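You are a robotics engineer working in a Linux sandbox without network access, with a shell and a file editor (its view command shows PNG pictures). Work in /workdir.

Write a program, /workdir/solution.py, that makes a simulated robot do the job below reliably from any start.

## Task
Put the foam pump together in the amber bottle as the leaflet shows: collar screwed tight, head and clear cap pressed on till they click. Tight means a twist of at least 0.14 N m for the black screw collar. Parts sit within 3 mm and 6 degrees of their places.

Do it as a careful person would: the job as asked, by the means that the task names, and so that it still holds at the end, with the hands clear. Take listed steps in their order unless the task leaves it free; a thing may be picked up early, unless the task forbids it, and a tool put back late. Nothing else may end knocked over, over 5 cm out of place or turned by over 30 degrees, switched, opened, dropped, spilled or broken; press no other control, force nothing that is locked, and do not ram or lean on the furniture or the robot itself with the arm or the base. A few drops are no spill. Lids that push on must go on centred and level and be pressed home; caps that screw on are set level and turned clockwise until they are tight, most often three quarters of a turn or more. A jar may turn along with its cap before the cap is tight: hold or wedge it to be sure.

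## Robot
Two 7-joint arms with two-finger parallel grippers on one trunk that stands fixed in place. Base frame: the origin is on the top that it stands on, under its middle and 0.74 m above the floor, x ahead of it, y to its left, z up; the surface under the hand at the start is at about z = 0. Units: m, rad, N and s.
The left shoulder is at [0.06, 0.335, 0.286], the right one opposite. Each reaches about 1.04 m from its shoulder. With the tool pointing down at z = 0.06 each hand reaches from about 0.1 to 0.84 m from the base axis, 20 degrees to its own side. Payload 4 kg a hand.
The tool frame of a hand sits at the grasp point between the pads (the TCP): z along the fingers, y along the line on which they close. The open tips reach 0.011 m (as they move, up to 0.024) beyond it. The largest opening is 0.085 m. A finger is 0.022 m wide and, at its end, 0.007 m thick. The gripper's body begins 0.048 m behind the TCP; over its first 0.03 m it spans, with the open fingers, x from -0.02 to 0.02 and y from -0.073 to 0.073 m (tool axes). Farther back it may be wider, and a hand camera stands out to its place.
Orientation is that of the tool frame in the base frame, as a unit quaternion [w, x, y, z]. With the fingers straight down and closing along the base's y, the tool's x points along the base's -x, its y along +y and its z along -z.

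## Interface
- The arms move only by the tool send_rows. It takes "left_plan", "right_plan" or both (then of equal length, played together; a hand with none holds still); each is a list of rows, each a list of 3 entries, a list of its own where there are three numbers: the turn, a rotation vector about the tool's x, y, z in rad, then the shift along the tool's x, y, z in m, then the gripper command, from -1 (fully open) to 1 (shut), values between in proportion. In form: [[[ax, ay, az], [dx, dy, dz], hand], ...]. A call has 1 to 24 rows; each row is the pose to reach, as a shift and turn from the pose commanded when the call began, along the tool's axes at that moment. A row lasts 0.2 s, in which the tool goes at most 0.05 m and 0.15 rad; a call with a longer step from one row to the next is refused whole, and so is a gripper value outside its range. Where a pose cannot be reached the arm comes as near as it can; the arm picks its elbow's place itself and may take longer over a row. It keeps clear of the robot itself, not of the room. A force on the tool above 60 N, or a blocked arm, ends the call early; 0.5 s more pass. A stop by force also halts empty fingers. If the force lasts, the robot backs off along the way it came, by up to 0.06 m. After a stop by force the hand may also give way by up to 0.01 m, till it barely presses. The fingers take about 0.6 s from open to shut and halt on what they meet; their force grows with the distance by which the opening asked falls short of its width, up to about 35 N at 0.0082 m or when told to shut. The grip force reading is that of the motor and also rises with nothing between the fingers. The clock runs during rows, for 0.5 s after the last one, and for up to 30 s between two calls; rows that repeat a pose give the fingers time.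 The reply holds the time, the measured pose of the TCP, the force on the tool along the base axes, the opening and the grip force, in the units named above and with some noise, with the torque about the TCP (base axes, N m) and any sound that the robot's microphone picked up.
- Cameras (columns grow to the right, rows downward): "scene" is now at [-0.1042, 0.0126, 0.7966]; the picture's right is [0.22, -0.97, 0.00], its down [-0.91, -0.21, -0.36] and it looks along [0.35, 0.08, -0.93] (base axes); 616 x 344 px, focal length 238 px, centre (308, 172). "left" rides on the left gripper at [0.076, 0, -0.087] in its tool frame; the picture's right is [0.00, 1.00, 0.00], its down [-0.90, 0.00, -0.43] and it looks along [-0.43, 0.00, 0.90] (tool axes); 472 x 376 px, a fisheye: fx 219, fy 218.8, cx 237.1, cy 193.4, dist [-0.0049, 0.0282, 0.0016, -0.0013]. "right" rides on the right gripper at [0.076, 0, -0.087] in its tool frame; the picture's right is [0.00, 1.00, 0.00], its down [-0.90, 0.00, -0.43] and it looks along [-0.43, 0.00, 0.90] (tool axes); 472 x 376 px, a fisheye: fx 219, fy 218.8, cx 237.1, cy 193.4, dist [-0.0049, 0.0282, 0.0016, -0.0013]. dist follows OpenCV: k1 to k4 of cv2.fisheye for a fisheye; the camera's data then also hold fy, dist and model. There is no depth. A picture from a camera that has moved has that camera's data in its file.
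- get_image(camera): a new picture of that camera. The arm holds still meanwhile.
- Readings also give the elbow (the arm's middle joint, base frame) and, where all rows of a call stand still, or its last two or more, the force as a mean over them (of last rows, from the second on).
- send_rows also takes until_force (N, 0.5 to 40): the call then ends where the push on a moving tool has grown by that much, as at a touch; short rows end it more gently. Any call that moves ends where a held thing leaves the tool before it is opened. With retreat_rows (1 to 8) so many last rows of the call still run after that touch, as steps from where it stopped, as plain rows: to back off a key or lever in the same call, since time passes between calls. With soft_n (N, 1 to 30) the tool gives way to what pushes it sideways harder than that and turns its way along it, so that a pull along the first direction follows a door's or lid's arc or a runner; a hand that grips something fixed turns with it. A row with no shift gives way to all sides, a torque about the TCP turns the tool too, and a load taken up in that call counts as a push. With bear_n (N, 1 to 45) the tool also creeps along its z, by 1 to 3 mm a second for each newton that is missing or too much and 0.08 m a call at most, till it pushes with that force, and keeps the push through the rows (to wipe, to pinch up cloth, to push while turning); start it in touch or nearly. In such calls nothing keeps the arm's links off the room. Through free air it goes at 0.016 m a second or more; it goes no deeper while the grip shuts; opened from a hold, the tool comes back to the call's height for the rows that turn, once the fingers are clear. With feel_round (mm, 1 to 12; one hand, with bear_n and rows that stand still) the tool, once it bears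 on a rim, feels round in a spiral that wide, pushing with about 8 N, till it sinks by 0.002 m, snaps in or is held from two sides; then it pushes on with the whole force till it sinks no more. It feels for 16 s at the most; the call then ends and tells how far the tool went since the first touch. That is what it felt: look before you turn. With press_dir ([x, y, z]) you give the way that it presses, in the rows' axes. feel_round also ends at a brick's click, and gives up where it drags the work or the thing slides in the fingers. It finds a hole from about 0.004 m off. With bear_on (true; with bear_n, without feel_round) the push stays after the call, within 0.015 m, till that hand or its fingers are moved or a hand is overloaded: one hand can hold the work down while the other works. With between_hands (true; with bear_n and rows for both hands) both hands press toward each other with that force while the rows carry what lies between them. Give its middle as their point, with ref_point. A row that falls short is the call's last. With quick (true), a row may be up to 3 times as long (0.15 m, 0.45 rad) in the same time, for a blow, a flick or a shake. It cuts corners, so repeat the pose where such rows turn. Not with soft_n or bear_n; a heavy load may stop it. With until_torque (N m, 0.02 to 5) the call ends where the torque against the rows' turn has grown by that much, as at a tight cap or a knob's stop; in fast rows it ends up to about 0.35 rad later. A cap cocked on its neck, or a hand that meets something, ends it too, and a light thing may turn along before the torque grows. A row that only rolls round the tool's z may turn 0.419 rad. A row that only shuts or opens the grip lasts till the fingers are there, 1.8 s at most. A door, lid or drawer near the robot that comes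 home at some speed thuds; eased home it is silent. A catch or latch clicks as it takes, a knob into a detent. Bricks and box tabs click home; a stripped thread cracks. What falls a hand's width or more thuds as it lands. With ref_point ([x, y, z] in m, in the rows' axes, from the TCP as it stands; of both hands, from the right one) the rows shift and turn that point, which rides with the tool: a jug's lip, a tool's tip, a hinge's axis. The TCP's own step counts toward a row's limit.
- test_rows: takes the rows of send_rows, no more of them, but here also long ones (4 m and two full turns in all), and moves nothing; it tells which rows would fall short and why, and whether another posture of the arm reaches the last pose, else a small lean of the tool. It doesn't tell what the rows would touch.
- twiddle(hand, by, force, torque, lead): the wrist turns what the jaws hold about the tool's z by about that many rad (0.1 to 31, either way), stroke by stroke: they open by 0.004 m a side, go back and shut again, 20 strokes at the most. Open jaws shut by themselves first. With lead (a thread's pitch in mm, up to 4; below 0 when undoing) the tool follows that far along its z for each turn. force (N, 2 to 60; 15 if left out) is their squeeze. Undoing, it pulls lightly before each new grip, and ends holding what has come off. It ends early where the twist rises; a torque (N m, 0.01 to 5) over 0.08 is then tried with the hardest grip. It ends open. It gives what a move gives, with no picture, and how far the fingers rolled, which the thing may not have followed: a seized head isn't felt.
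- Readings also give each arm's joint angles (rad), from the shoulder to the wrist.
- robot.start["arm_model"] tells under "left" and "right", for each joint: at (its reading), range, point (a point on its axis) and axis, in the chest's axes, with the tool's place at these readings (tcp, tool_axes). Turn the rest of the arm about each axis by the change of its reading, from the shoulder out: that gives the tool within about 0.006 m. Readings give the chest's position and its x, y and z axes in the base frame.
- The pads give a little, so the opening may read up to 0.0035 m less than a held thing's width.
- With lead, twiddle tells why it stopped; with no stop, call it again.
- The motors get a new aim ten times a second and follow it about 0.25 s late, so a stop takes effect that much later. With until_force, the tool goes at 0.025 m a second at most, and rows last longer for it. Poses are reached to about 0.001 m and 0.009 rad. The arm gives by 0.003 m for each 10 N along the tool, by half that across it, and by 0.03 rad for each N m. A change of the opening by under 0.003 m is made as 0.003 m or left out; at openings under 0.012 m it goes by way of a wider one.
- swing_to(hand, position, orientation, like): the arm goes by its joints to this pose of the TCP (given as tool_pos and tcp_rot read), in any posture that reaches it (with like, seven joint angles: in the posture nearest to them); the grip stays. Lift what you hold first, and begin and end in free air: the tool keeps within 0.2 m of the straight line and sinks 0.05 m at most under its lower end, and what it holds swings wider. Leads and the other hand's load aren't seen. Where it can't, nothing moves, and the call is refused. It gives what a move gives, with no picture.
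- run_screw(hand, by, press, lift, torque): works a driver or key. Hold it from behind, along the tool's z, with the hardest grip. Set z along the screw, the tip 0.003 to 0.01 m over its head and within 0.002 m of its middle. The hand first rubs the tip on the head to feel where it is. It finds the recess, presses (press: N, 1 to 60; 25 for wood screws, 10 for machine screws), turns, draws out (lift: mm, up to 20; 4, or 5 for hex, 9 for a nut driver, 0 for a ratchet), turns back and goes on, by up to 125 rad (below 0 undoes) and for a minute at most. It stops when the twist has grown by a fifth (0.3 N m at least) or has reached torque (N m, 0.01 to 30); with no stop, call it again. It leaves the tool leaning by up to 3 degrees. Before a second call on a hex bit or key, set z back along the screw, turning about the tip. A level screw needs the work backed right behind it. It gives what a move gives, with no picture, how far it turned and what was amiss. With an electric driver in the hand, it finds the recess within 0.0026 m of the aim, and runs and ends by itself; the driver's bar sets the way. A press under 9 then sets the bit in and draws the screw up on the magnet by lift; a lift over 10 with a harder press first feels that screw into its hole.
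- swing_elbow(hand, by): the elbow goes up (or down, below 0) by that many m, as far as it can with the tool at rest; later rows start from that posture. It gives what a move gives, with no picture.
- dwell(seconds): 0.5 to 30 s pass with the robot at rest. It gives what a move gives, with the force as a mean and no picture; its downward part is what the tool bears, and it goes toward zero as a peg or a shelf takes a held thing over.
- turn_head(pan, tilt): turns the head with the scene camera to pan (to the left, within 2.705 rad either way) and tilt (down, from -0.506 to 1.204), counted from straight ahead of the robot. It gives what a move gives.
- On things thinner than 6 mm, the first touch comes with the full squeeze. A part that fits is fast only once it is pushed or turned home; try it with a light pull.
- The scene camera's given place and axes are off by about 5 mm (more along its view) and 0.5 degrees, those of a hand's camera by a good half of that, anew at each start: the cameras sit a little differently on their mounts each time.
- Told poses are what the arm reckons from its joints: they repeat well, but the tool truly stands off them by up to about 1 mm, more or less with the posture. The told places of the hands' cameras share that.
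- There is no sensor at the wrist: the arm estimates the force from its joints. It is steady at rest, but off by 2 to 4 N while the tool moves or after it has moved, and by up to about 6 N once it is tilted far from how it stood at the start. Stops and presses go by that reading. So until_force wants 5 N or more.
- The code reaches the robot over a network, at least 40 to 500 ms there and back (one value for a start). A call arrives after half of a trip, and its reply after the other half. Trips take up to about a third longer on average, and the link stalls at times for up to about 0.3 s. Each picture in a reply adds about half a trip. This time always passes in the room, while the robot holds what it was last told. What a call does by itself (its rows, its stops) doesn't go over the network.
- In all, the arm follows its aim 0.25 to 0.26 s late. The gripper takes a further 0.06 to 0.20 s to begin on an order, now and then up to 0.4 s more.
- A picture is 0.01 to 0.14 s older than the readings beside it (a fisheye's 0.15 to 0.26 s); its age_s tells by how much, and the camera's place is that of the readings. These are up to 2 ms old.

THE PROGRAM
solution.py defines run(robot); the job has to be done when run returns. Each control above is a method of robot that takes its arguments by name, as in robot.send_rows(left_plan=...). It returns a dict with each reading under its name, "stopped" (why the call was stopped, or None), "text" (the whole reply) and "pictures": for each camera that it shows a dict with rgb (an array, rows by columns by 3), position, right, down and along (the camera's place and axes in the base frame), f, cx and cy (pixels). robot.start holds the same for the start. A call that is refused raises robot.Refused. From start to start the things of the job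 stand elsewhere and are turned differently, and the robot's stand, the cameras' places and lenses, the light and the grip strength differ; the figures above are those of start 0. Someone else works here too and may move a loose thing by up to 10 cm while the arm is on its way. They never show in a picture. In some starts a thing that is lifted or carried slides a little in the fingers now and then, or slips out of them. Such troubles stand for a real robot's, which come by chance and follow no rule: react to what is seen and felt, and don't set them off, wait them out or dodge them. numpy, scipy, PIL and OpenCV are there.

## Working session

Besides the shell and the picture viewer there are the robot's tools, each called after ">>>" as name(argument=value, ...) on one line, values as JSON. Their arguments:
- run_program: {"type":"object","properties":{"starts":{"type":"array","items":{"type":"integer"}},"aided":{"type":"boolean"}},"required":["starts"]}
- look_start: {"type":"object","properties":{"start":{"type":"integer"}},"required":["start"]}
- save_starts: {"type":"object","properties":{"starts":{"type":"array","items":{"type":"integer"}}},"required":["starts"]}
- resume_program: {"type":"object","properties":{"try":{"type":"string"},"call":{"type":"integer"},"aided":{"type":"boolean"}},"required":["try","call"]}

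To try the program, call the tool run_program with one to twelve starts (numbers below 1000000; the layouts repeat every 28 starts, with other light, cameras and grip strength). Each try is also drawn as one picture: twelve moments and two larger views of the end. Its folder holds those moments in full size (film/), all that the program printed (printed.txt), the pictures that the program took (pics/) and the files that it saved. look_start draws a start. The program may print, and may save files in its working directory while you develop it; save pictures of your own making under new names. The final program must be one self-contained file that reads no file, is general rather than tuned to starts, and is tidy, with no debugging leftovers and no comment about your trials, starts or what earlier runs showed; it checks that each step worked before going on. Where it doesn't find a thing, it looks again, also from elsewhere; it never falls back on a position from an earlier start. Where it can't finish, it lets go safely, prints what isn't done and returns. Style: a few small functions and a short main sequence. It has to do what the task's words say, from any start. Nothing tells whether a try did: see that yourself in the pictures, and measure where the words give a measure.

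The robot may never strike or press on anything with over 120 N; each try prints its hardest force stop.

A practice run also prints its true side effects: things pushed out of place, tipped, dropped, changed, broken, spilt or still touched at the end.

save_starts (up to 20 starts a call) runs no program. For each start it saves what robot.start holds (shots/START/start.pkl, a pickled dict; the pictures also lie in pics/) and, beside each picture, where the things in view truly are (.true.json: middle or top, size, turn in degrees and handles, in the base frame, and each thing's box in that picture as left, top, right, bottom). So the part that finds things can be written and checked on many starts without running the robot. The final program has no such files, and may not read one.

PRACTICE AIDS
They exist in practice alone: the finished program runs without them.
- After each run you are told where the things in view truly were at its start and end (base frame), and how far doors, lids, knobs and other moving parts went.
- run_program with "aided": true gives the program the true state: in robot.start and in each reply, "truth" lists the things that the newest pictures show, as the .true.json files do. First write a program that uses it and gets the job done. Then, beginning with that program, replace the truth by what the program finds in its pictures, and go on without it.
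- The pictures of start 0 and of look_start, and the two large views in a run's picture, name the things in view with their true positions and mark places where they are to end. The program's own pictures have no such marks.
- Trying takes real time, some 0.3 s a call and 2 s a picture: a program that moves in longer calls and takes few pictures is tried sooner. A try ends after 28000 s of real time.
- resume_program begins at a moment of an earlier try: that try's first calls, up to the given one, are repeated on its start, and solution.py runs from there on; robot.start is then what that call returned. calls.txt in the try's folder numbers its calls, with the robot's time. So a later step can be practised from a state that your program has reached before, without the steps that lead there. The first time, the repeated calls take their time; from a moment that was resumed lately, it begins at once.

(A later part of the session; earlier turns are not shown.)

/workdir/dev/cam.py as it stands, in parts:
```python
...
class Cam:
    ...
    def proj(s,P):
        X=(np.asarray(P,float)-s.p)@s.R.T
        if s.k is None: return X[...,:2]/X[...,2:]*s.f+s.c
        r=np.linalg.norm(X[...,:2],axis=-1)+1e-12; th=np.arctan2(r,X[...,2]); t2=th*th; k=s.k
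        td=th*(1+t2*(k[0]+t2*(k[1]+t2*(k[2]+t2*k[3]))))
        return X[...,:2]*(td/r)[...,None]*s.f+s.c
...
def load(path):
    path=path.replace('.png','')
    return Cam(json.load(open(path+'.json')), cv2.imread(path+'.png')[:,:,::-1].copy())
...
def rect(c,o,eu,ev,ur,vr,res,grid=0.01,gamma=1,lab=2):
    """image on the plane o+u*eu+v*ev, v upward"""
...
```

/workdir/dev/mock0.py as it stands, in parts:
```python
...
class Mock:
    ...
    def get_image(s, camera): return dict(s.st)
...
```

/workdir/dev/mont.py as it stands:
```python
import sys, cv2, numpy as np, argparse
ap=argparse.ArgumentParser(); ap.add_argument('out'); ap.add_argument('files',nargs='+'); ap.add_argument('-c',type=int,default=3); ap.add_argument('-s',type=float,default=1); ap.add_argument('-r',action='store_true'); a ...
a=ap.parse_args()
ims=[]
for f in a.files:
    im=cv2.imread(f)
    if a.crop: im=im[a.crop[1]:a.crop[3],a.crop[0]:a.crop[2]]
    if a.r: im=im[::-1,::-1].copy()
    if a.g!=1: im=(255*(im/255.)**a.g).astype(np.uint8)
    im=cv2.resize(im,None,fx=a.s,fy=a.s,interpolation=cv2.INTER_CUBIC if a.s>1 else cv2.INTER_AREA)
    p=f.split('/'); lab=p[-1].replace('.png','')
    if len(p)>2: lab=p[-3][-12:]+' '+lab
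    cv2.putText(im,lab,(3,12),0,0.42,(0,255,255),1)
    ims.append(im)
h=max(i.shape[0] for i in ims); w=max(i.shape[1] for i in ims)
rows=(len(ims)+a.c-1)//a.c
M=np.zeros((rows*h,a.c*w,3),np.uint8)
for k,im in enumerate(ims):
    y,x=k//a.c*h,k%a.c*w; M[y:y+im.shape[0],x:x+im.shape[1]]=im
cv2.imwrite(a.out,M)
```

View /tmp/m.png

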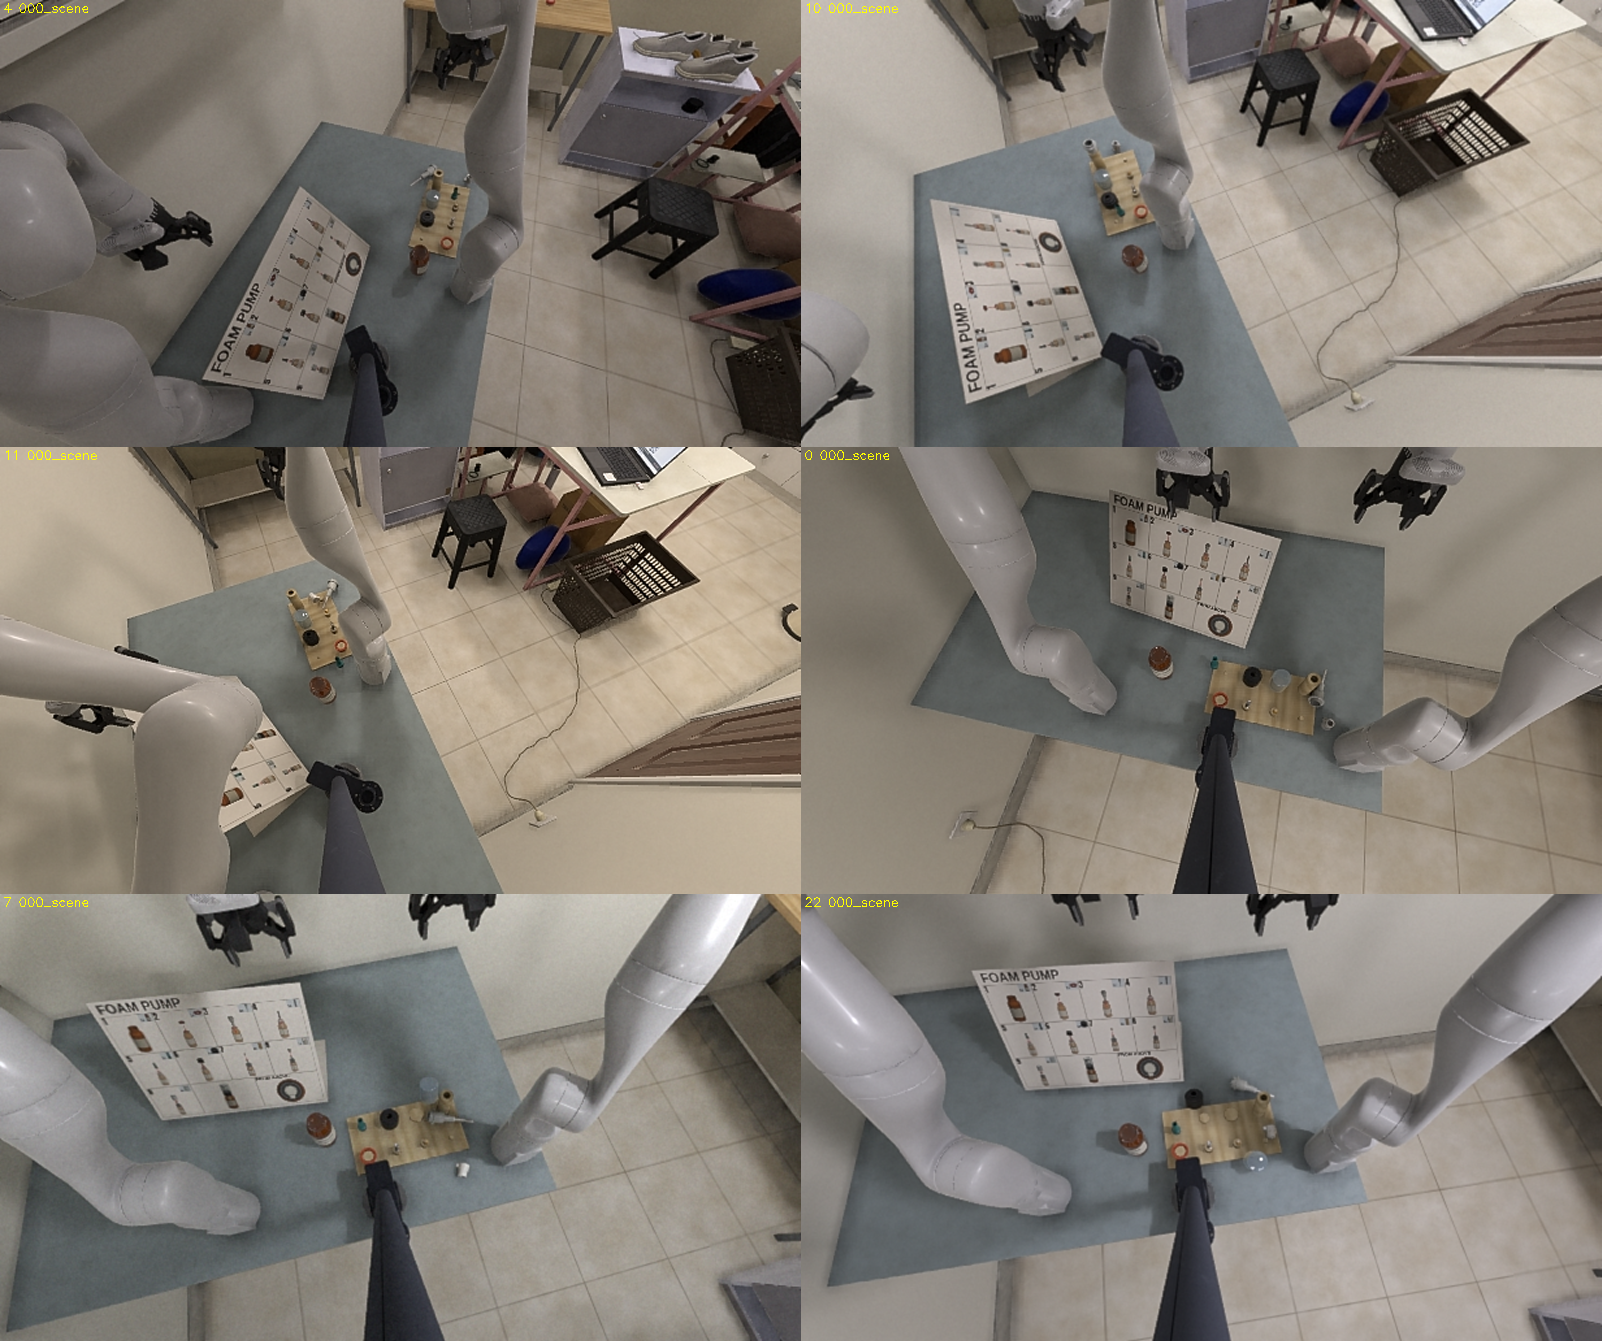

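```bash
cd /workdir && grep -l -i "strokes" runs/*/printed.txt; grep -i -h "strokes" runs/*/printed.txt | cut -c1-420 | head -20; grep -h twiddle runs/*/calls.txt | head; ls runs; python3 - <<'E'
import pickle, numpy as np
for n in range(28):
    s=pickle.load(open(f'shots/{n}/start.pkl','rb'))
    print(n, s['left_tool_pos'], s['left_elbow'], s['left_joint angles'], '|', s['right_tool_pos'], s['right_elbow'], s['head pan, tilt'], s['chest position'])
E
```

```text
runs/018_start24/printed.txt
   TEXT: t: 151.8 | fingers rolled: 7.994 | strokes: 3 {'stopped': None, 't': 151.8, 'fingers rolled': 7.994, 'strokes': 3}
121 151.8 s twiddle
003_start5
004_start0
005_start0
006_start24
007_start24
008_start24
009_start24
010_start24
011_start24
012_start24
013_start24
014_start24
015_start24
016_start24
017_start24
018_start24
019_start24
020_start24
021_start24
022_start24
023_start24
024_start24
025_start24
026_start24
0 [0.434, 0.1508, 0.2933] [0.1991, 0.3429, 0.683] [-0.044, 0.347, -0.677, 1.566, 0.222, 1.309, 2.48] | [0.4881, -0.2392, 0.2998] [0.231, -0.4131, 0.6611] [0.223, 1.201] [-0.0001, -0.0, 0.2858]
1 [0.3601, 0.1081, 0.364] [0.124, 0.3141, 0.701] [0.325, 0.164, -0.374, 1.508, 0.059, 1.48, 2.443] | [0.4239, -0.1792, 0.3146] [0.1763, -0.3628, 0.6891] [-0.101, 1.15] [-0.0, -0.0, 0.2858]
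2 [0.4462, 0.1104, 0.2824] [0.224, 0.3171, 0.6733] [0.117, 0.41, -0.588, 1.497, 0.23, 1.306, 2.414] | [0.4077, -0.2127, 0.3832] [0.1543, -0.4, 0.6899] [0.236, 1.168] [-0.0001, -0.0003, 0.2859]
3 [0.4199, 0.1873, 0.2754] [0.1659, 0.3381, 0.6931] [-0.021, 0.262, -0.503, 1.695, 0.134, 1.218, 2.627] | [0.4288, -0.1662, 0.2799] [0.197, -0.3571, 0.6828] [-0.632, 1.176] [0.0001, 0.0001, 0.2859]
4 [0.3642, 0.258, 0.2444] [0.0891, 0.1551, 0.668] [-1.803, -0.419, -1.59, 1.96, -0.45, 1.208, -2.761] | [0.4615, -0.4909, 0.3644] [0.2099, -0.3009, 0.6779] [-0.482, 1.025] [-0.0, 0.0, 0.2857]
5 [0.3635, 0.2574, 0.2439] [0.0932, 0.1361, 0.6581] [-1.798, -0.471, -1.536, 1.96, -0.497, 1.243, -2.7] | [0.3974, -0.5838, 0.3101] [0.1669, -0.3819, 0.6902] [-0.789, 0.902] [-0.0002, -0.0, 0.2859]
6 [0.4226, 0.1817, 0.371] [0.1529, 0.342, 0.696] [-0.063, 0.232, -0.585, 1.429, 0.127, 1.518, 2.625] | [0.4179, -0.1923, 0.3656] [0.1582, -0.37, 0.693] [-0.044, 1.251] [-0.0, 0.0, 0.2858]
7 [0.4438, 0.1196, 0.3375] [0.2, 0.315, 0.6819] [0.154, 0.349, -0.506, 1.381, 0.168, 1.456, 2.489] | [0.4025, -0.2235, 0.3618] [0.1929, -0.4582, 0.6641] [-0.243, 1.201] [0.0, -0.0002, 0.2858]
8 [0.4424, 0.1239, 0.2793] [0.2171, 0.325, 0.6761] [0.075, 0.391, -0.602, 1.536, 0.227, 1.285, 2.436] | [0.4665, -0.2798, 0.3363] [0.2289, -0.487, 0.638] [0.286, 1.201] [-0.0001, -0.0001, 0.2858]
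9 [0.3636, 0.2576, 0.244] [0.1191, 0.0679, 0.6099] [-1.833, -0.677, -1.346, 1.96, -0.668, 1.403, -2.463] | [0.3748, -0.5666, 0.36] [0.1368, -0.364, 0.6979] [-1.121, 1.201] [0.0002, 0.0, 0.2857]
10 [0.3639, 0.2575, 0.2445] [0.1179, 0.0689, 0.611] [-1.829, -0.672, -1.349, 1.96, -0.665, 1.398, -2.468] | [0.3729, -0.4886, 0.3339] [0.103, -0.3381, 0.7042] [-1.182, 1.145] [0.0001, -0.0002, 0.2858]
11 [0.3761, -0.0121, 0.2996] [0.0819, -0.032, 0.499] [-1.658, -1.026, -1.248, 1.374, -1.059, 1.948, -3.06] | [0.413, -0.6372, 0.3175] [0.2009, -0.41, 0.674] [-1.199, 1.182] [-0.0, -0.0, 0.2859]
12 [0.3639, 0.2577, 0.2442] [0.122, 0.063, 0.605] [-1.838, -0.695, -1.332, 1.96, -0.681, 1.419, -2.445] | [0.398, -0.4844, 0.3248] [0.1391, -0.317, 0.699] [-0.508, 1.042] [0.0001, 0.0, 0.2859]
13 [0.4306, 0.1601, 0.3471] [0.1899, 0.36, 0.6851] [-0.173, 0.333, -0.85, 1.443, 0.25, 1.477, 2.468] | [0.4267, -0.171, 0.2795] [0.1959, -0.363, 0.6829] [-0.086, 1.222] [-0.0, 0.0, 0.2858]
14 [0.4299, 0.1629, 0.2853] [0.195, 0.3529, 0.6839] [-0.115, 0.342, -0.735, 1.611, 0.237, 1.281, 2.482] | [0.4863, -0.2429, 0.2765] [0.2551, -0.4489, 0.6399] [0.124, 1.201] [0.0001, 0.0003, 0.2857]
15 [0.3639, 0.2578, 0.2441] [0.1021, 0.106, 0.64] [-1.805, -0.555, -1.45, 1.96, -0.574, 1.304, -2.597] | [0.3937, -0.61, 0.3013] [0.1711, -0.403, 0.6849] [-0.674, 1.012] [0.0, -0.0001, 0.2858]
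16 [0.3688, 0.0778, 0.357] [0.145, 0.2971, 0.6969] [0.436, 0.223, -0.314, 1.456, 0.066, 1.473, 2.388] | [0.3674, -0.277, 0.3835] [0.1493, -0.5011, 0.6601] [-0.072, 1.155] [0.0001, -0.0001, 0.2857]
17 [0.4173, 0.193, 0.2968] [0.1989, 0.41, 0.6751] [-0.463, 0.405, -1.166, 1.648, 0.38, 1.342, 2.381] | [0.4421, -0.1283, 0.2898] [0.216, -0.3331, 0.6769] [0.393, 1.176] [0.0, 0.0, 0.2857]
18 [0.4159, 0.1958, 0.3349] [0.1488, 0.354, 0.696] [-0.185, 0.23, -0.686, 1.564, 0.147, 1.401, 2.628] | [0.4341, -0.152, 0.292] [0.201, -0.3471, 0.682] [-0.161, 1.19] [0.0002, 0.0002, 0.2858]
19 [0.4197, 0.1867, 0.3525] [0.1501, 0.3439, 0.697] [-0.08, 0.225, -0.583, 1.496, 0.124, 1.459, 2.635] | [0.4048, -0.2194, 0.3786] [0.1602, -0.4171, 0.6861] [-0.489, 1.201] [0.0, -0.0001, 0.2857]
20 [0.4274, 0.1698, 0.3571] [0.166, 0.3428, 0.6929] [-0.058, 0.265, -0.625, 1.442, 0.155, 1.484, 2.578] | [0.43, -0.1631, 0.3673] [0.1729, -0.3441, 0.6909] [0.131, 1.201] [-0.0, -0.0, 0.2855]
21 [0.3683, 0.0773, 0.3463] [0.147, 0.2978, 0.696] [0.415, 0.229, -0.346, 1.487, 0.079, 1.438, 2.379] | [0.4155, -0.1969, 0.3186] [0.174, -0.3899, 0.6871] [-0.201, 1.164] [-0.0, 0.0001, 0.2858]
22 [0.4531, 0.0771, 0.385] [0.2082, 0.274, 0.6759] [0.394, 0.391, -0.29, 1.136, 0.108, 1.627, 2.485] | [0.3979, -0.2311, 0.3703] [0.1451, -0.4189, 0.6879] [-0.136, 1.206] [0.0, 0.0, 0.2858]
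23 [0.4423, 0.1269, 0.302] [0.2049, 0.3222, 0.6811] [0.098, 0.36, -0.557, 1.492, 0.194, 1.342, 2.471] | [0.4222, -0.182, 0.3422] [0.1668, -0.3611, 0.692] [0.22, 1.201] [-0.0001, -0.0003, 0.2858]
24 [0.4418, 0.1262, 0.3086] [0.2052, 0.323, 0.681] [0.093, 0.36, -0.569, 1.473, 0.195, 1.365, 2.471] | [0.4199, -0.1882, 0.3376] [0.1759, -0.3851, 0.6872] [-0.265, 1.201] [0.0001, 0.0, 0.286]
25 [0.4238, 0.1784, 0.3182] [0.1681, 0.348, 0.6922] [-0.105, 0.271, -0.649, 1.566, 0.166, 1.361, 2.578] | [0.4346, -0.1499, 0.2973] [0.2011, -0.3449, 0.682] [-0.284, 1.201] [-0.0, 0.0001, 0.2859]
26 [0.4274, 0.1692, 0.3671] [0.1971, 0.3839, 0.68] [-0.314, 0.372, -1.07, 1.403, 0.325, 1.553, 2.41] | [0.392, -0.2409, 0.3689] [0.152, -0.4451, 0.6799] [-0.485, 1.201] [0.0001, -0.0, 0.2859]
27 [0.4204, 0.1852, 0.3536] [0.1549, 0.3499, 0.6949] [-0.14, 0.241, -0.674, 1.487, 0.152, 1.464, 2.608] | [0.429, -0.1683, 0.2895] [0.1949, -0.361, 0.6828] [0.176, 1.168] [0.0001, -0.0, 0.2857]
```

```bash
cd /workdir && cat > solution.py <<'E'
def run(robot):
    for pan, tilt in ((1.8, 0.5), (0.9, 0.5), (0, 0.5), (-0.9, 0.5), (-2.0, 0.6), (-0.9, 1.2), (0, 1.2), (0.9, 1.2)):
        robot.turn_head(pan=pan, tilt=tilt)
        robot.get_image(camera='scene')
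E
```

```text
(no output)
```

>>> run_program(starts=[4,10,19,26], aided=true)

```text
start 4: the program ran to its end; ended at 15 s after 16 calls; force stops 0; side effects: none; picture: runs/027_start4/film.png
truly, at the start (base frame, m): amber bottle middle [0.176, -0.236, 0.057], turned -37.0 degrees; neck seal middle [0.196, -0.348, 0.026], turned -44.0 degrees; pump barrel middle [0.472, -0.42, 0.012], turned -11.0 degrees; pump spring middle [0.247, -0.396, 0.035], turned -44.0 degrees; teal piston middle [0.342, -0.469, 0.035], turned -26.0 degrees; yellow gauze insert middle [0.297, -0.444, 0.031], turned -44.0 degrees; black screw collar middle [0.302, -0.338, 0.028], turned -44.0 degrees; white pump head middle [0.385, -0.558, 0.015], turned -38.0 degrees; clear dust cap middle [0.353, -0.386, 0.036], turned -44.0 degrees; leaflet middle [0.205, 0.073, 0.133], turned -40.0 degrees; pump drying board middle [0.3, -0.391, 0.047], turned -44.0 degrees
truly, at the end (base frame, m): amber bottle middle [0.176, -0.236, 0.057], turned -37.0 degrees; neck seal middle [0.196, -0.348, 0.026], turned -44.0 degrees; pump barrel middle [0.472, -0.42, 0.012], turned -11.0 degrees; pump spring middle [0.247, -0.396, 0.035], turned -44.0 degrees; teal piston middle [0.342, -0.469, 0.035], turned -26.0 degrees; yellow gauze insert middle [0.297, -0.444, 0.031], turned -44.0 degrees; black screw collar middle [0.302, -0.338, 0.028], turned -44.0 degrees; white pump head middle [0.385, -0.558, 0.015], turned -38.0 degrees; clear dust cap middle [0.353, -0.386, 0.036], turned -44.0 degrees; leaflet middle [0.205, 0.073, 0.133], turned -40.0 degrees; pump drying board middle [0.3, -0.391, 0.047], turned -44.0 degrees

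start 10: the program ran to its end; ended at 19 s after 16 calls; force stops 0; side effects: none; picture: runs/027_start10/film.png
truly, at the start (base frame, m): amber bottle middle [0.121, -0.206, 0.057], turned -51.0 degrees; neck seal middle [0.183, -0.351, 0.026], turned -47.0 degrees; pump barrel middle [0.385, -0.45, 0.072], turned -47.0 degrees; pump spring middle [0.231, -0.402, 0.035], turned -47.0 degrees; teal piston middle [0.241, -0.327, 0.035], turned -39.0 degrees; black screw collar middle [0.29, -0.348, 0.028], turned -47.0 degrees; white pump head middle [0.38, -0.539, 0.015], turned -23.0 degrees; clear dust cap middle [0.337, -0.399, 0.036], turned -47.0 degrees; leaflet middle [0.312, -0.025, 0.133], turned -39.0 degrees; pump drying board middle [0.284, -0.4, 0.047], turned -47.0 degrees
truly, at the end (base frame, m): amber bottle middle [0.121, -0.206, 0.057], turned -51.0 degrees; neck seal middle [0.183, -0.351, 0.026], turned -47.0 degrees; pump barrel middle [0.385, -0.45, 0.072], turned -47.0 degrees; pump spring middle [0.231, -0.402, 0.035], turned -47.0 degrees; teal piston middle [0.241, -0.327, 0.035], turned -39.0 degrees; black screw collar middle [0.29, -0.348, 0.028], turned -47.0 degrees; white pump head middle [0.38, -0.539, 0.015], turned -23.0 degrees; clear dust cap middle [0.337, -0.399, 0.036], turned -47.0 degrees; leaflet middle [0.312, -0.025, 0.133], turned -39.0 degrees; pump drying board middle [0.284, -0.4, 0.047], turned -47.0 degrees

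start 19: the program ran to its end; ended at 18 s after 16 calls; force stops 0; side effects: none; picture: runs/027_start19/film.png
truly, at the start (base frame, m): amber bottle middle [0.197, 0.152, 0.057], turned -123.0 degrees; neck seal middle [0.112, 0.015, 0.026], turned -90.0 degrees; pump barrel middle [0.192, -0.195, 0.072], turned -90.0 degrees; pump spring middle [0.112, -0.055, 0.035], turned -90.0 degrees; teal piston middle [0.22, 0.098, 0.009], turned -4.0 degrees; yellow gauze insert middle [0.112, -0.125, 0.031], turned -90.0 degrees; black screw collar middle [0.192, -0.055, 0.028], turned -90.0 degrees; white pump head middle [0.057, -0.156, 0.011], turned -177.0 degrees; clear dust cap middle [0.192, -0.125, 0.036], turned -90.0 degrees; leaflet middle [0.435, 0.272, 0.133], turned -89.0 degrees
truly, at the end (base frame, m): amber bottle middle [0.197, 0.152, 0.057], turned -123.0 degrees; neck seal middle [0.112, 0.015, 0.026], turned -90.0 degrees; pump barrel middle [0.192, -0.195, 0.072], turned -90.0 degrees; pump spring middle [0.112, -0.055, 0.035], turned -90.0 degrees; teal piston middle [0.22, 0.098, 0.009], turned -4.0 degrees; yellow gauze insert middle [0.112, -0.125, 0.031], turned -90.0 degrees; black screw collar middle [0.192, -0.055, 0.028], turned -90.0 degrees; white pump head middle [0.057, -0.156, 0.011], turned -177.0 degrees; clear dust cap middle [0.192, -0.125, 0.036], turned -90.0 degrees; leaflet middle [0.435, 0.272, 0.133], turned -89.0 degrees

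start 26: the program ran to its end; ended at 15 s after 16 calls; force stops 0; side effects: none; picture: runs/027_start26/film.png
truly, at the start (base frame, m): amber bottle middle [0.186, 0.135, 0.057], turned -92.0 degrees; neck seal middle [0.112, 0.015, 0.026], turned -90.0 degrees; pump barrel middle [0.231, -0.189, 0.016], turned -19.0 degrees; pump spring middle [0.112, -0.055, 0.035], turned -90.0 degrees; teal piston middle [0.201, 0.037, 0.035], turned 171.0 degrees; yellow gauze insert middle [0.112, -0.125, 0.031], turned -90.0 degrees; black screw collar middle [0.192, -0.055, 0.028], turned -90.0 degrees; white pump head middle [0.096, -0.223, 0.02], turned -176.0 degrees; clear dust cap middle [0.192, -0.125, 0.036], turned -90.0 degrees; leaflet middle [0.41, 0.287, 0.133], turned -104.0 degrees
truly, at the end (base frame, m): amber bottle middle [0.186, 0.135, 0.057], turned -92.0 degrees; neck seal middle [0.112, 0.015, 0.026], turned -90.0 degrees; pump barrel middle [0.231, -0.189, 0.016], turned -19.0 degrees; pump spring middle [0.112, -0.055, 0.035], turned -90.0 degrees; teal piston middle [0.201, 0.037, 0.035], turned 171.0 degrees; yellow gauze insert middle [0.112, -0.125, 0.031], turned -90.0 degrees; black screw collar middle [0.192, -0.055, 0.028], turned -90.0 degrees; white pump head middle [0.096, -0.223, 0.02], turned -176.0 degrees; clear dust cap middle [0.192, -0.125, 0.036], turned -90.0 degrees; leaflet middle [0.41, 0.287, 0.133], turned -104.0 degrees
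```

```bash
cd /workdir && ls runs | tail -4 && python3 dev/mont.py /tmp/m.png runs/*_start4/pics/00[1-8]_scene.png runs/*_start19/pics/00[1-8]_scene.png -c 3 -s 0.9; ls runs/*_start19/pics
```

```text
027_start10
027_start19
027_start26
027_start4
000_left.json
000_left.png
000_right.json
000_right.png
000_scene.json
000_scene.png
002_scene.json
002_scene.png
004_scene.json
004_scene.png
006_scene.json
006_scene.png
008_scene.json
008_scene.png
010_scene.json
010_scene.png
012_scene.json
012_scene.png
014_scene.json
014_scene.png
016_scene.json
016_scene.png
```

View /tmp/m.png

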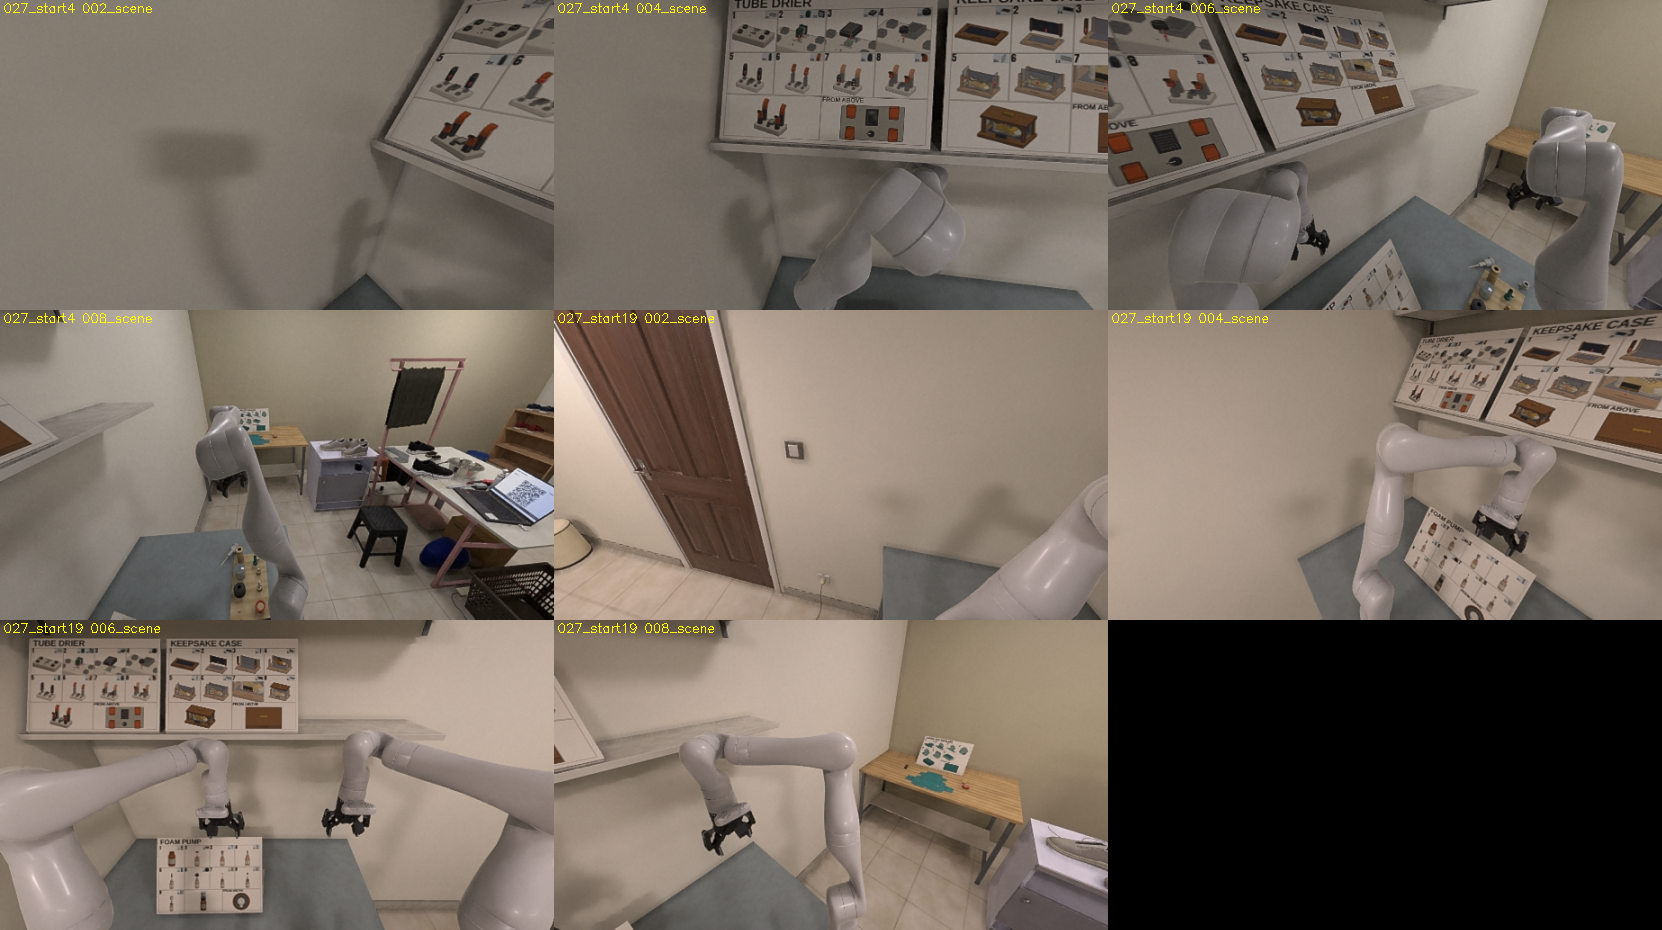

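```bash
cd /workdir && python3 - <<'E'
import sys; sys.path.insert(0,'dev')
from cam import *
ims=[]
for r in ['027_start4','027_start10','027_start19','027_start26']:
    cs=[load(f'runs/{r}/pics/{k:03d}_scene') for k in (12,14,16)]
    us=np.arange(-0.7,0.95,0.004); vs=np.arange(1.0,-0.95,-0.004)
    P=np.stack([*np.meshgrid(us,vs),np.zeros((len(vs),len(us)))],-1)
    best=np.zeros(P.shape,np.uint8); sc=np.full(P.shape[:2],-1.)
    for c in cs:
        uv=c.proj(P).astype(np.float32); im=cv2.remap(c.rgb,uv[...,0],uv[...,1],cv2.INTER_LINEAR)
        s=np.minimum(np.minimum(uv[...,0],615-uv[...,0]),np.minimum(uv[...,1],343-uv[...,1])); s[((P-c.p)@c.R[2])<0]=-1
        best[s>np.maximum(sc,0)]=im[s>np.maximum(sc,0)]; sc=np.maximum(sc,s)
    f=cv2.GaussianBlur(best.astype(np.float32),(0,0),1)+1
    b=np.log(f[...,2]/f[...,0]); 
    m=(b>0.06).astype(np.uint8); m=cv2.morphologyEx(m,cv2.MORPH_OPEN,np.ones((5,5)))
    n,l,st,_=cv2.connectedComponentsWithStats(m); k=1+st[1:,4].argmax()
    rc=cv2.minAreaRect((P[l==k][:,:2]).astype(np.float32)); print(r,np.round(rc[0],3),np.round(rc[1],3),round(rc[2],1), np.median(best[l==k],0))
    o=best[:,:,::-1].copy(); bx=cv2.boxPoints(rc); cv2.polylines(o,[np.int32(np.c_[(bx[:,0]+0.7)/0.004,(1-bx[:,1])/0.004])],True,(0,0,255),1)
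    ims.append(np.vstack([o,np.repeat((m*255)[...,None],3,2)]))
cv2.imwrite('/tmp/m.png',np.hstack(ims))
E
```

```text
027_start4 [-0.066  0.002] [0.06  0.148] 90.0 [40. 40. 45.]
027_start10 [ 0.493 -0.317] [0.775 0.433] 45.0 [120. 127. 131.]
027_start19 [0.222 0.096] [0.048 0.02 ] 90.0 [60.  85.5 82.5]
027_start26 [0.298 0.208] [0.863 1.22 ] 0.4 [ 96. 105. 107.]
```

View /tmp/m.png

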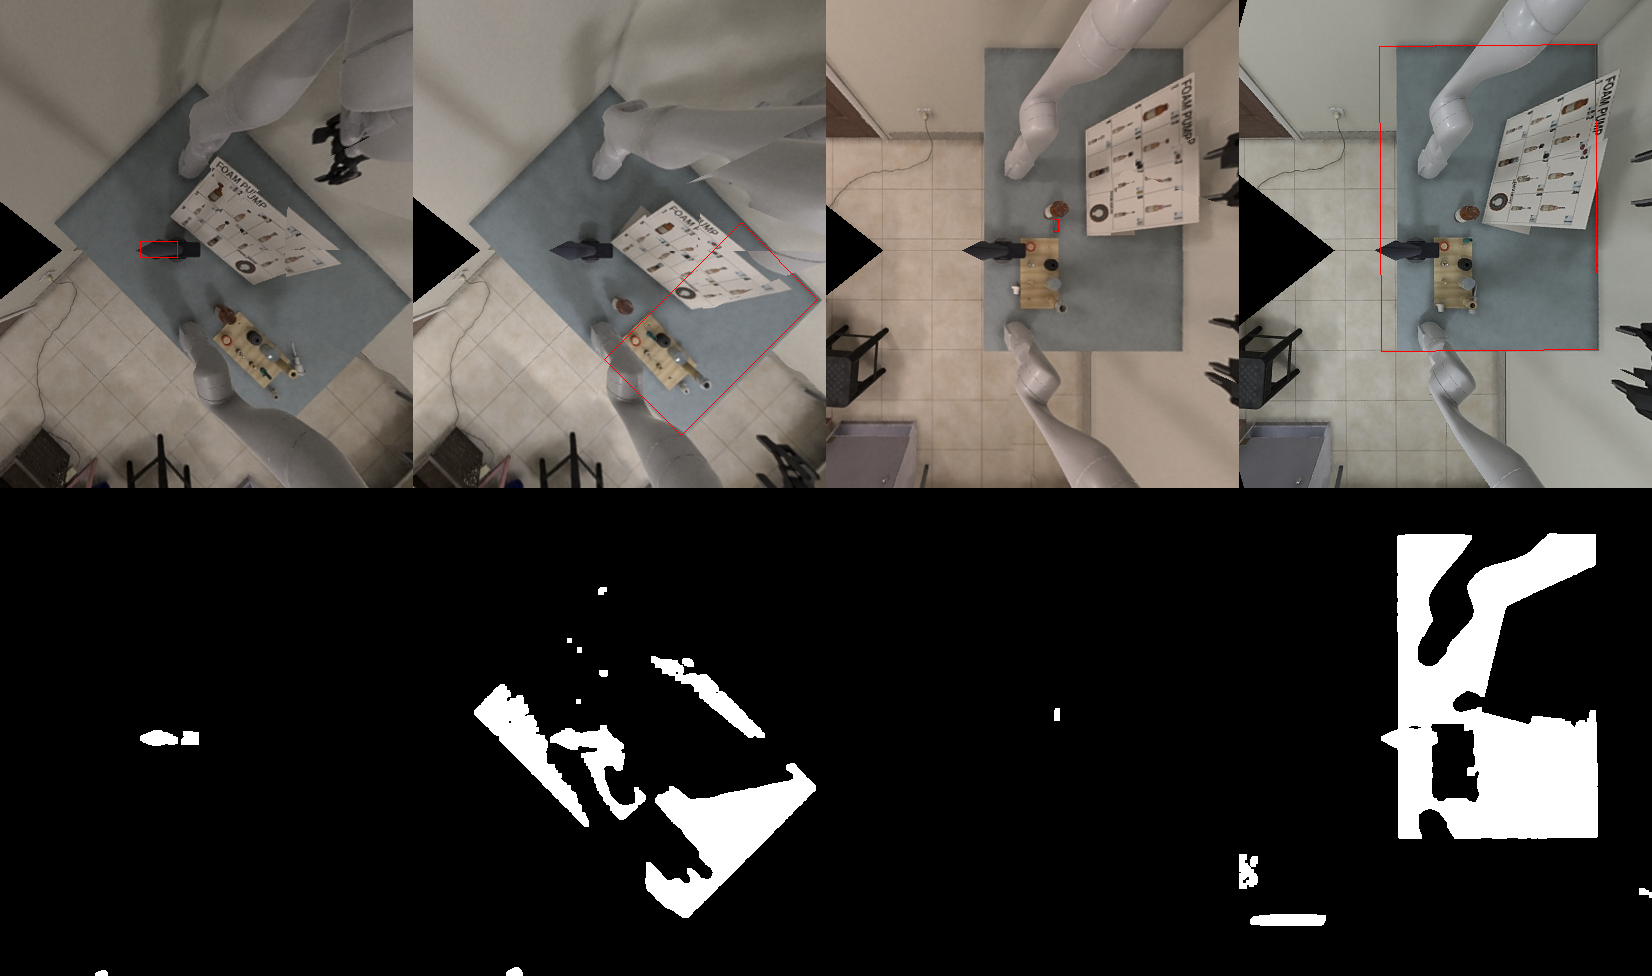

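```bash
cd /workdir && python3 - <<'E'
import sys; sys.path.insert(0,'dev')
from cam import *
ims=[]
c=load('runs/027_start4/pics/004_scene'); print(c.p)
n=np.array([0.7071,0.7071,0]); m=np.array([0.7071,-0.7071,0])
for d in (0.22,):
    ims.append(rect(c,n*(0.526-d),m,[0,0,1],(-0.45,0.3),(0.55,0.85),0.001,grid=0.02))
c=load('runs/027_start19/pics/006_scene'); print(c.p)
for d in (0.22,):
    ims.append(rect(c,[0.735-d,0.81-0.399,0],[0,-1,0],[0,0,1],(-0.45,0.3),(0.55,0.85),0.001,grid=0.02))
    ims.append(rect(c,[0.735-d,0.81-0.399,0],[0,-1,0],[0,0,1],(0.3,1.05),(0.55,0.85),0.001,grid=0.02)[:,:750])
cv2.imwrite('/tmp/m.png',np.vstack([i[:300,:750] for i in ims]))
E
```

```text
[-0.1015  0.0737  0.8521]
[-6.600e-02 -2.000e-04  8.519e-01]
```

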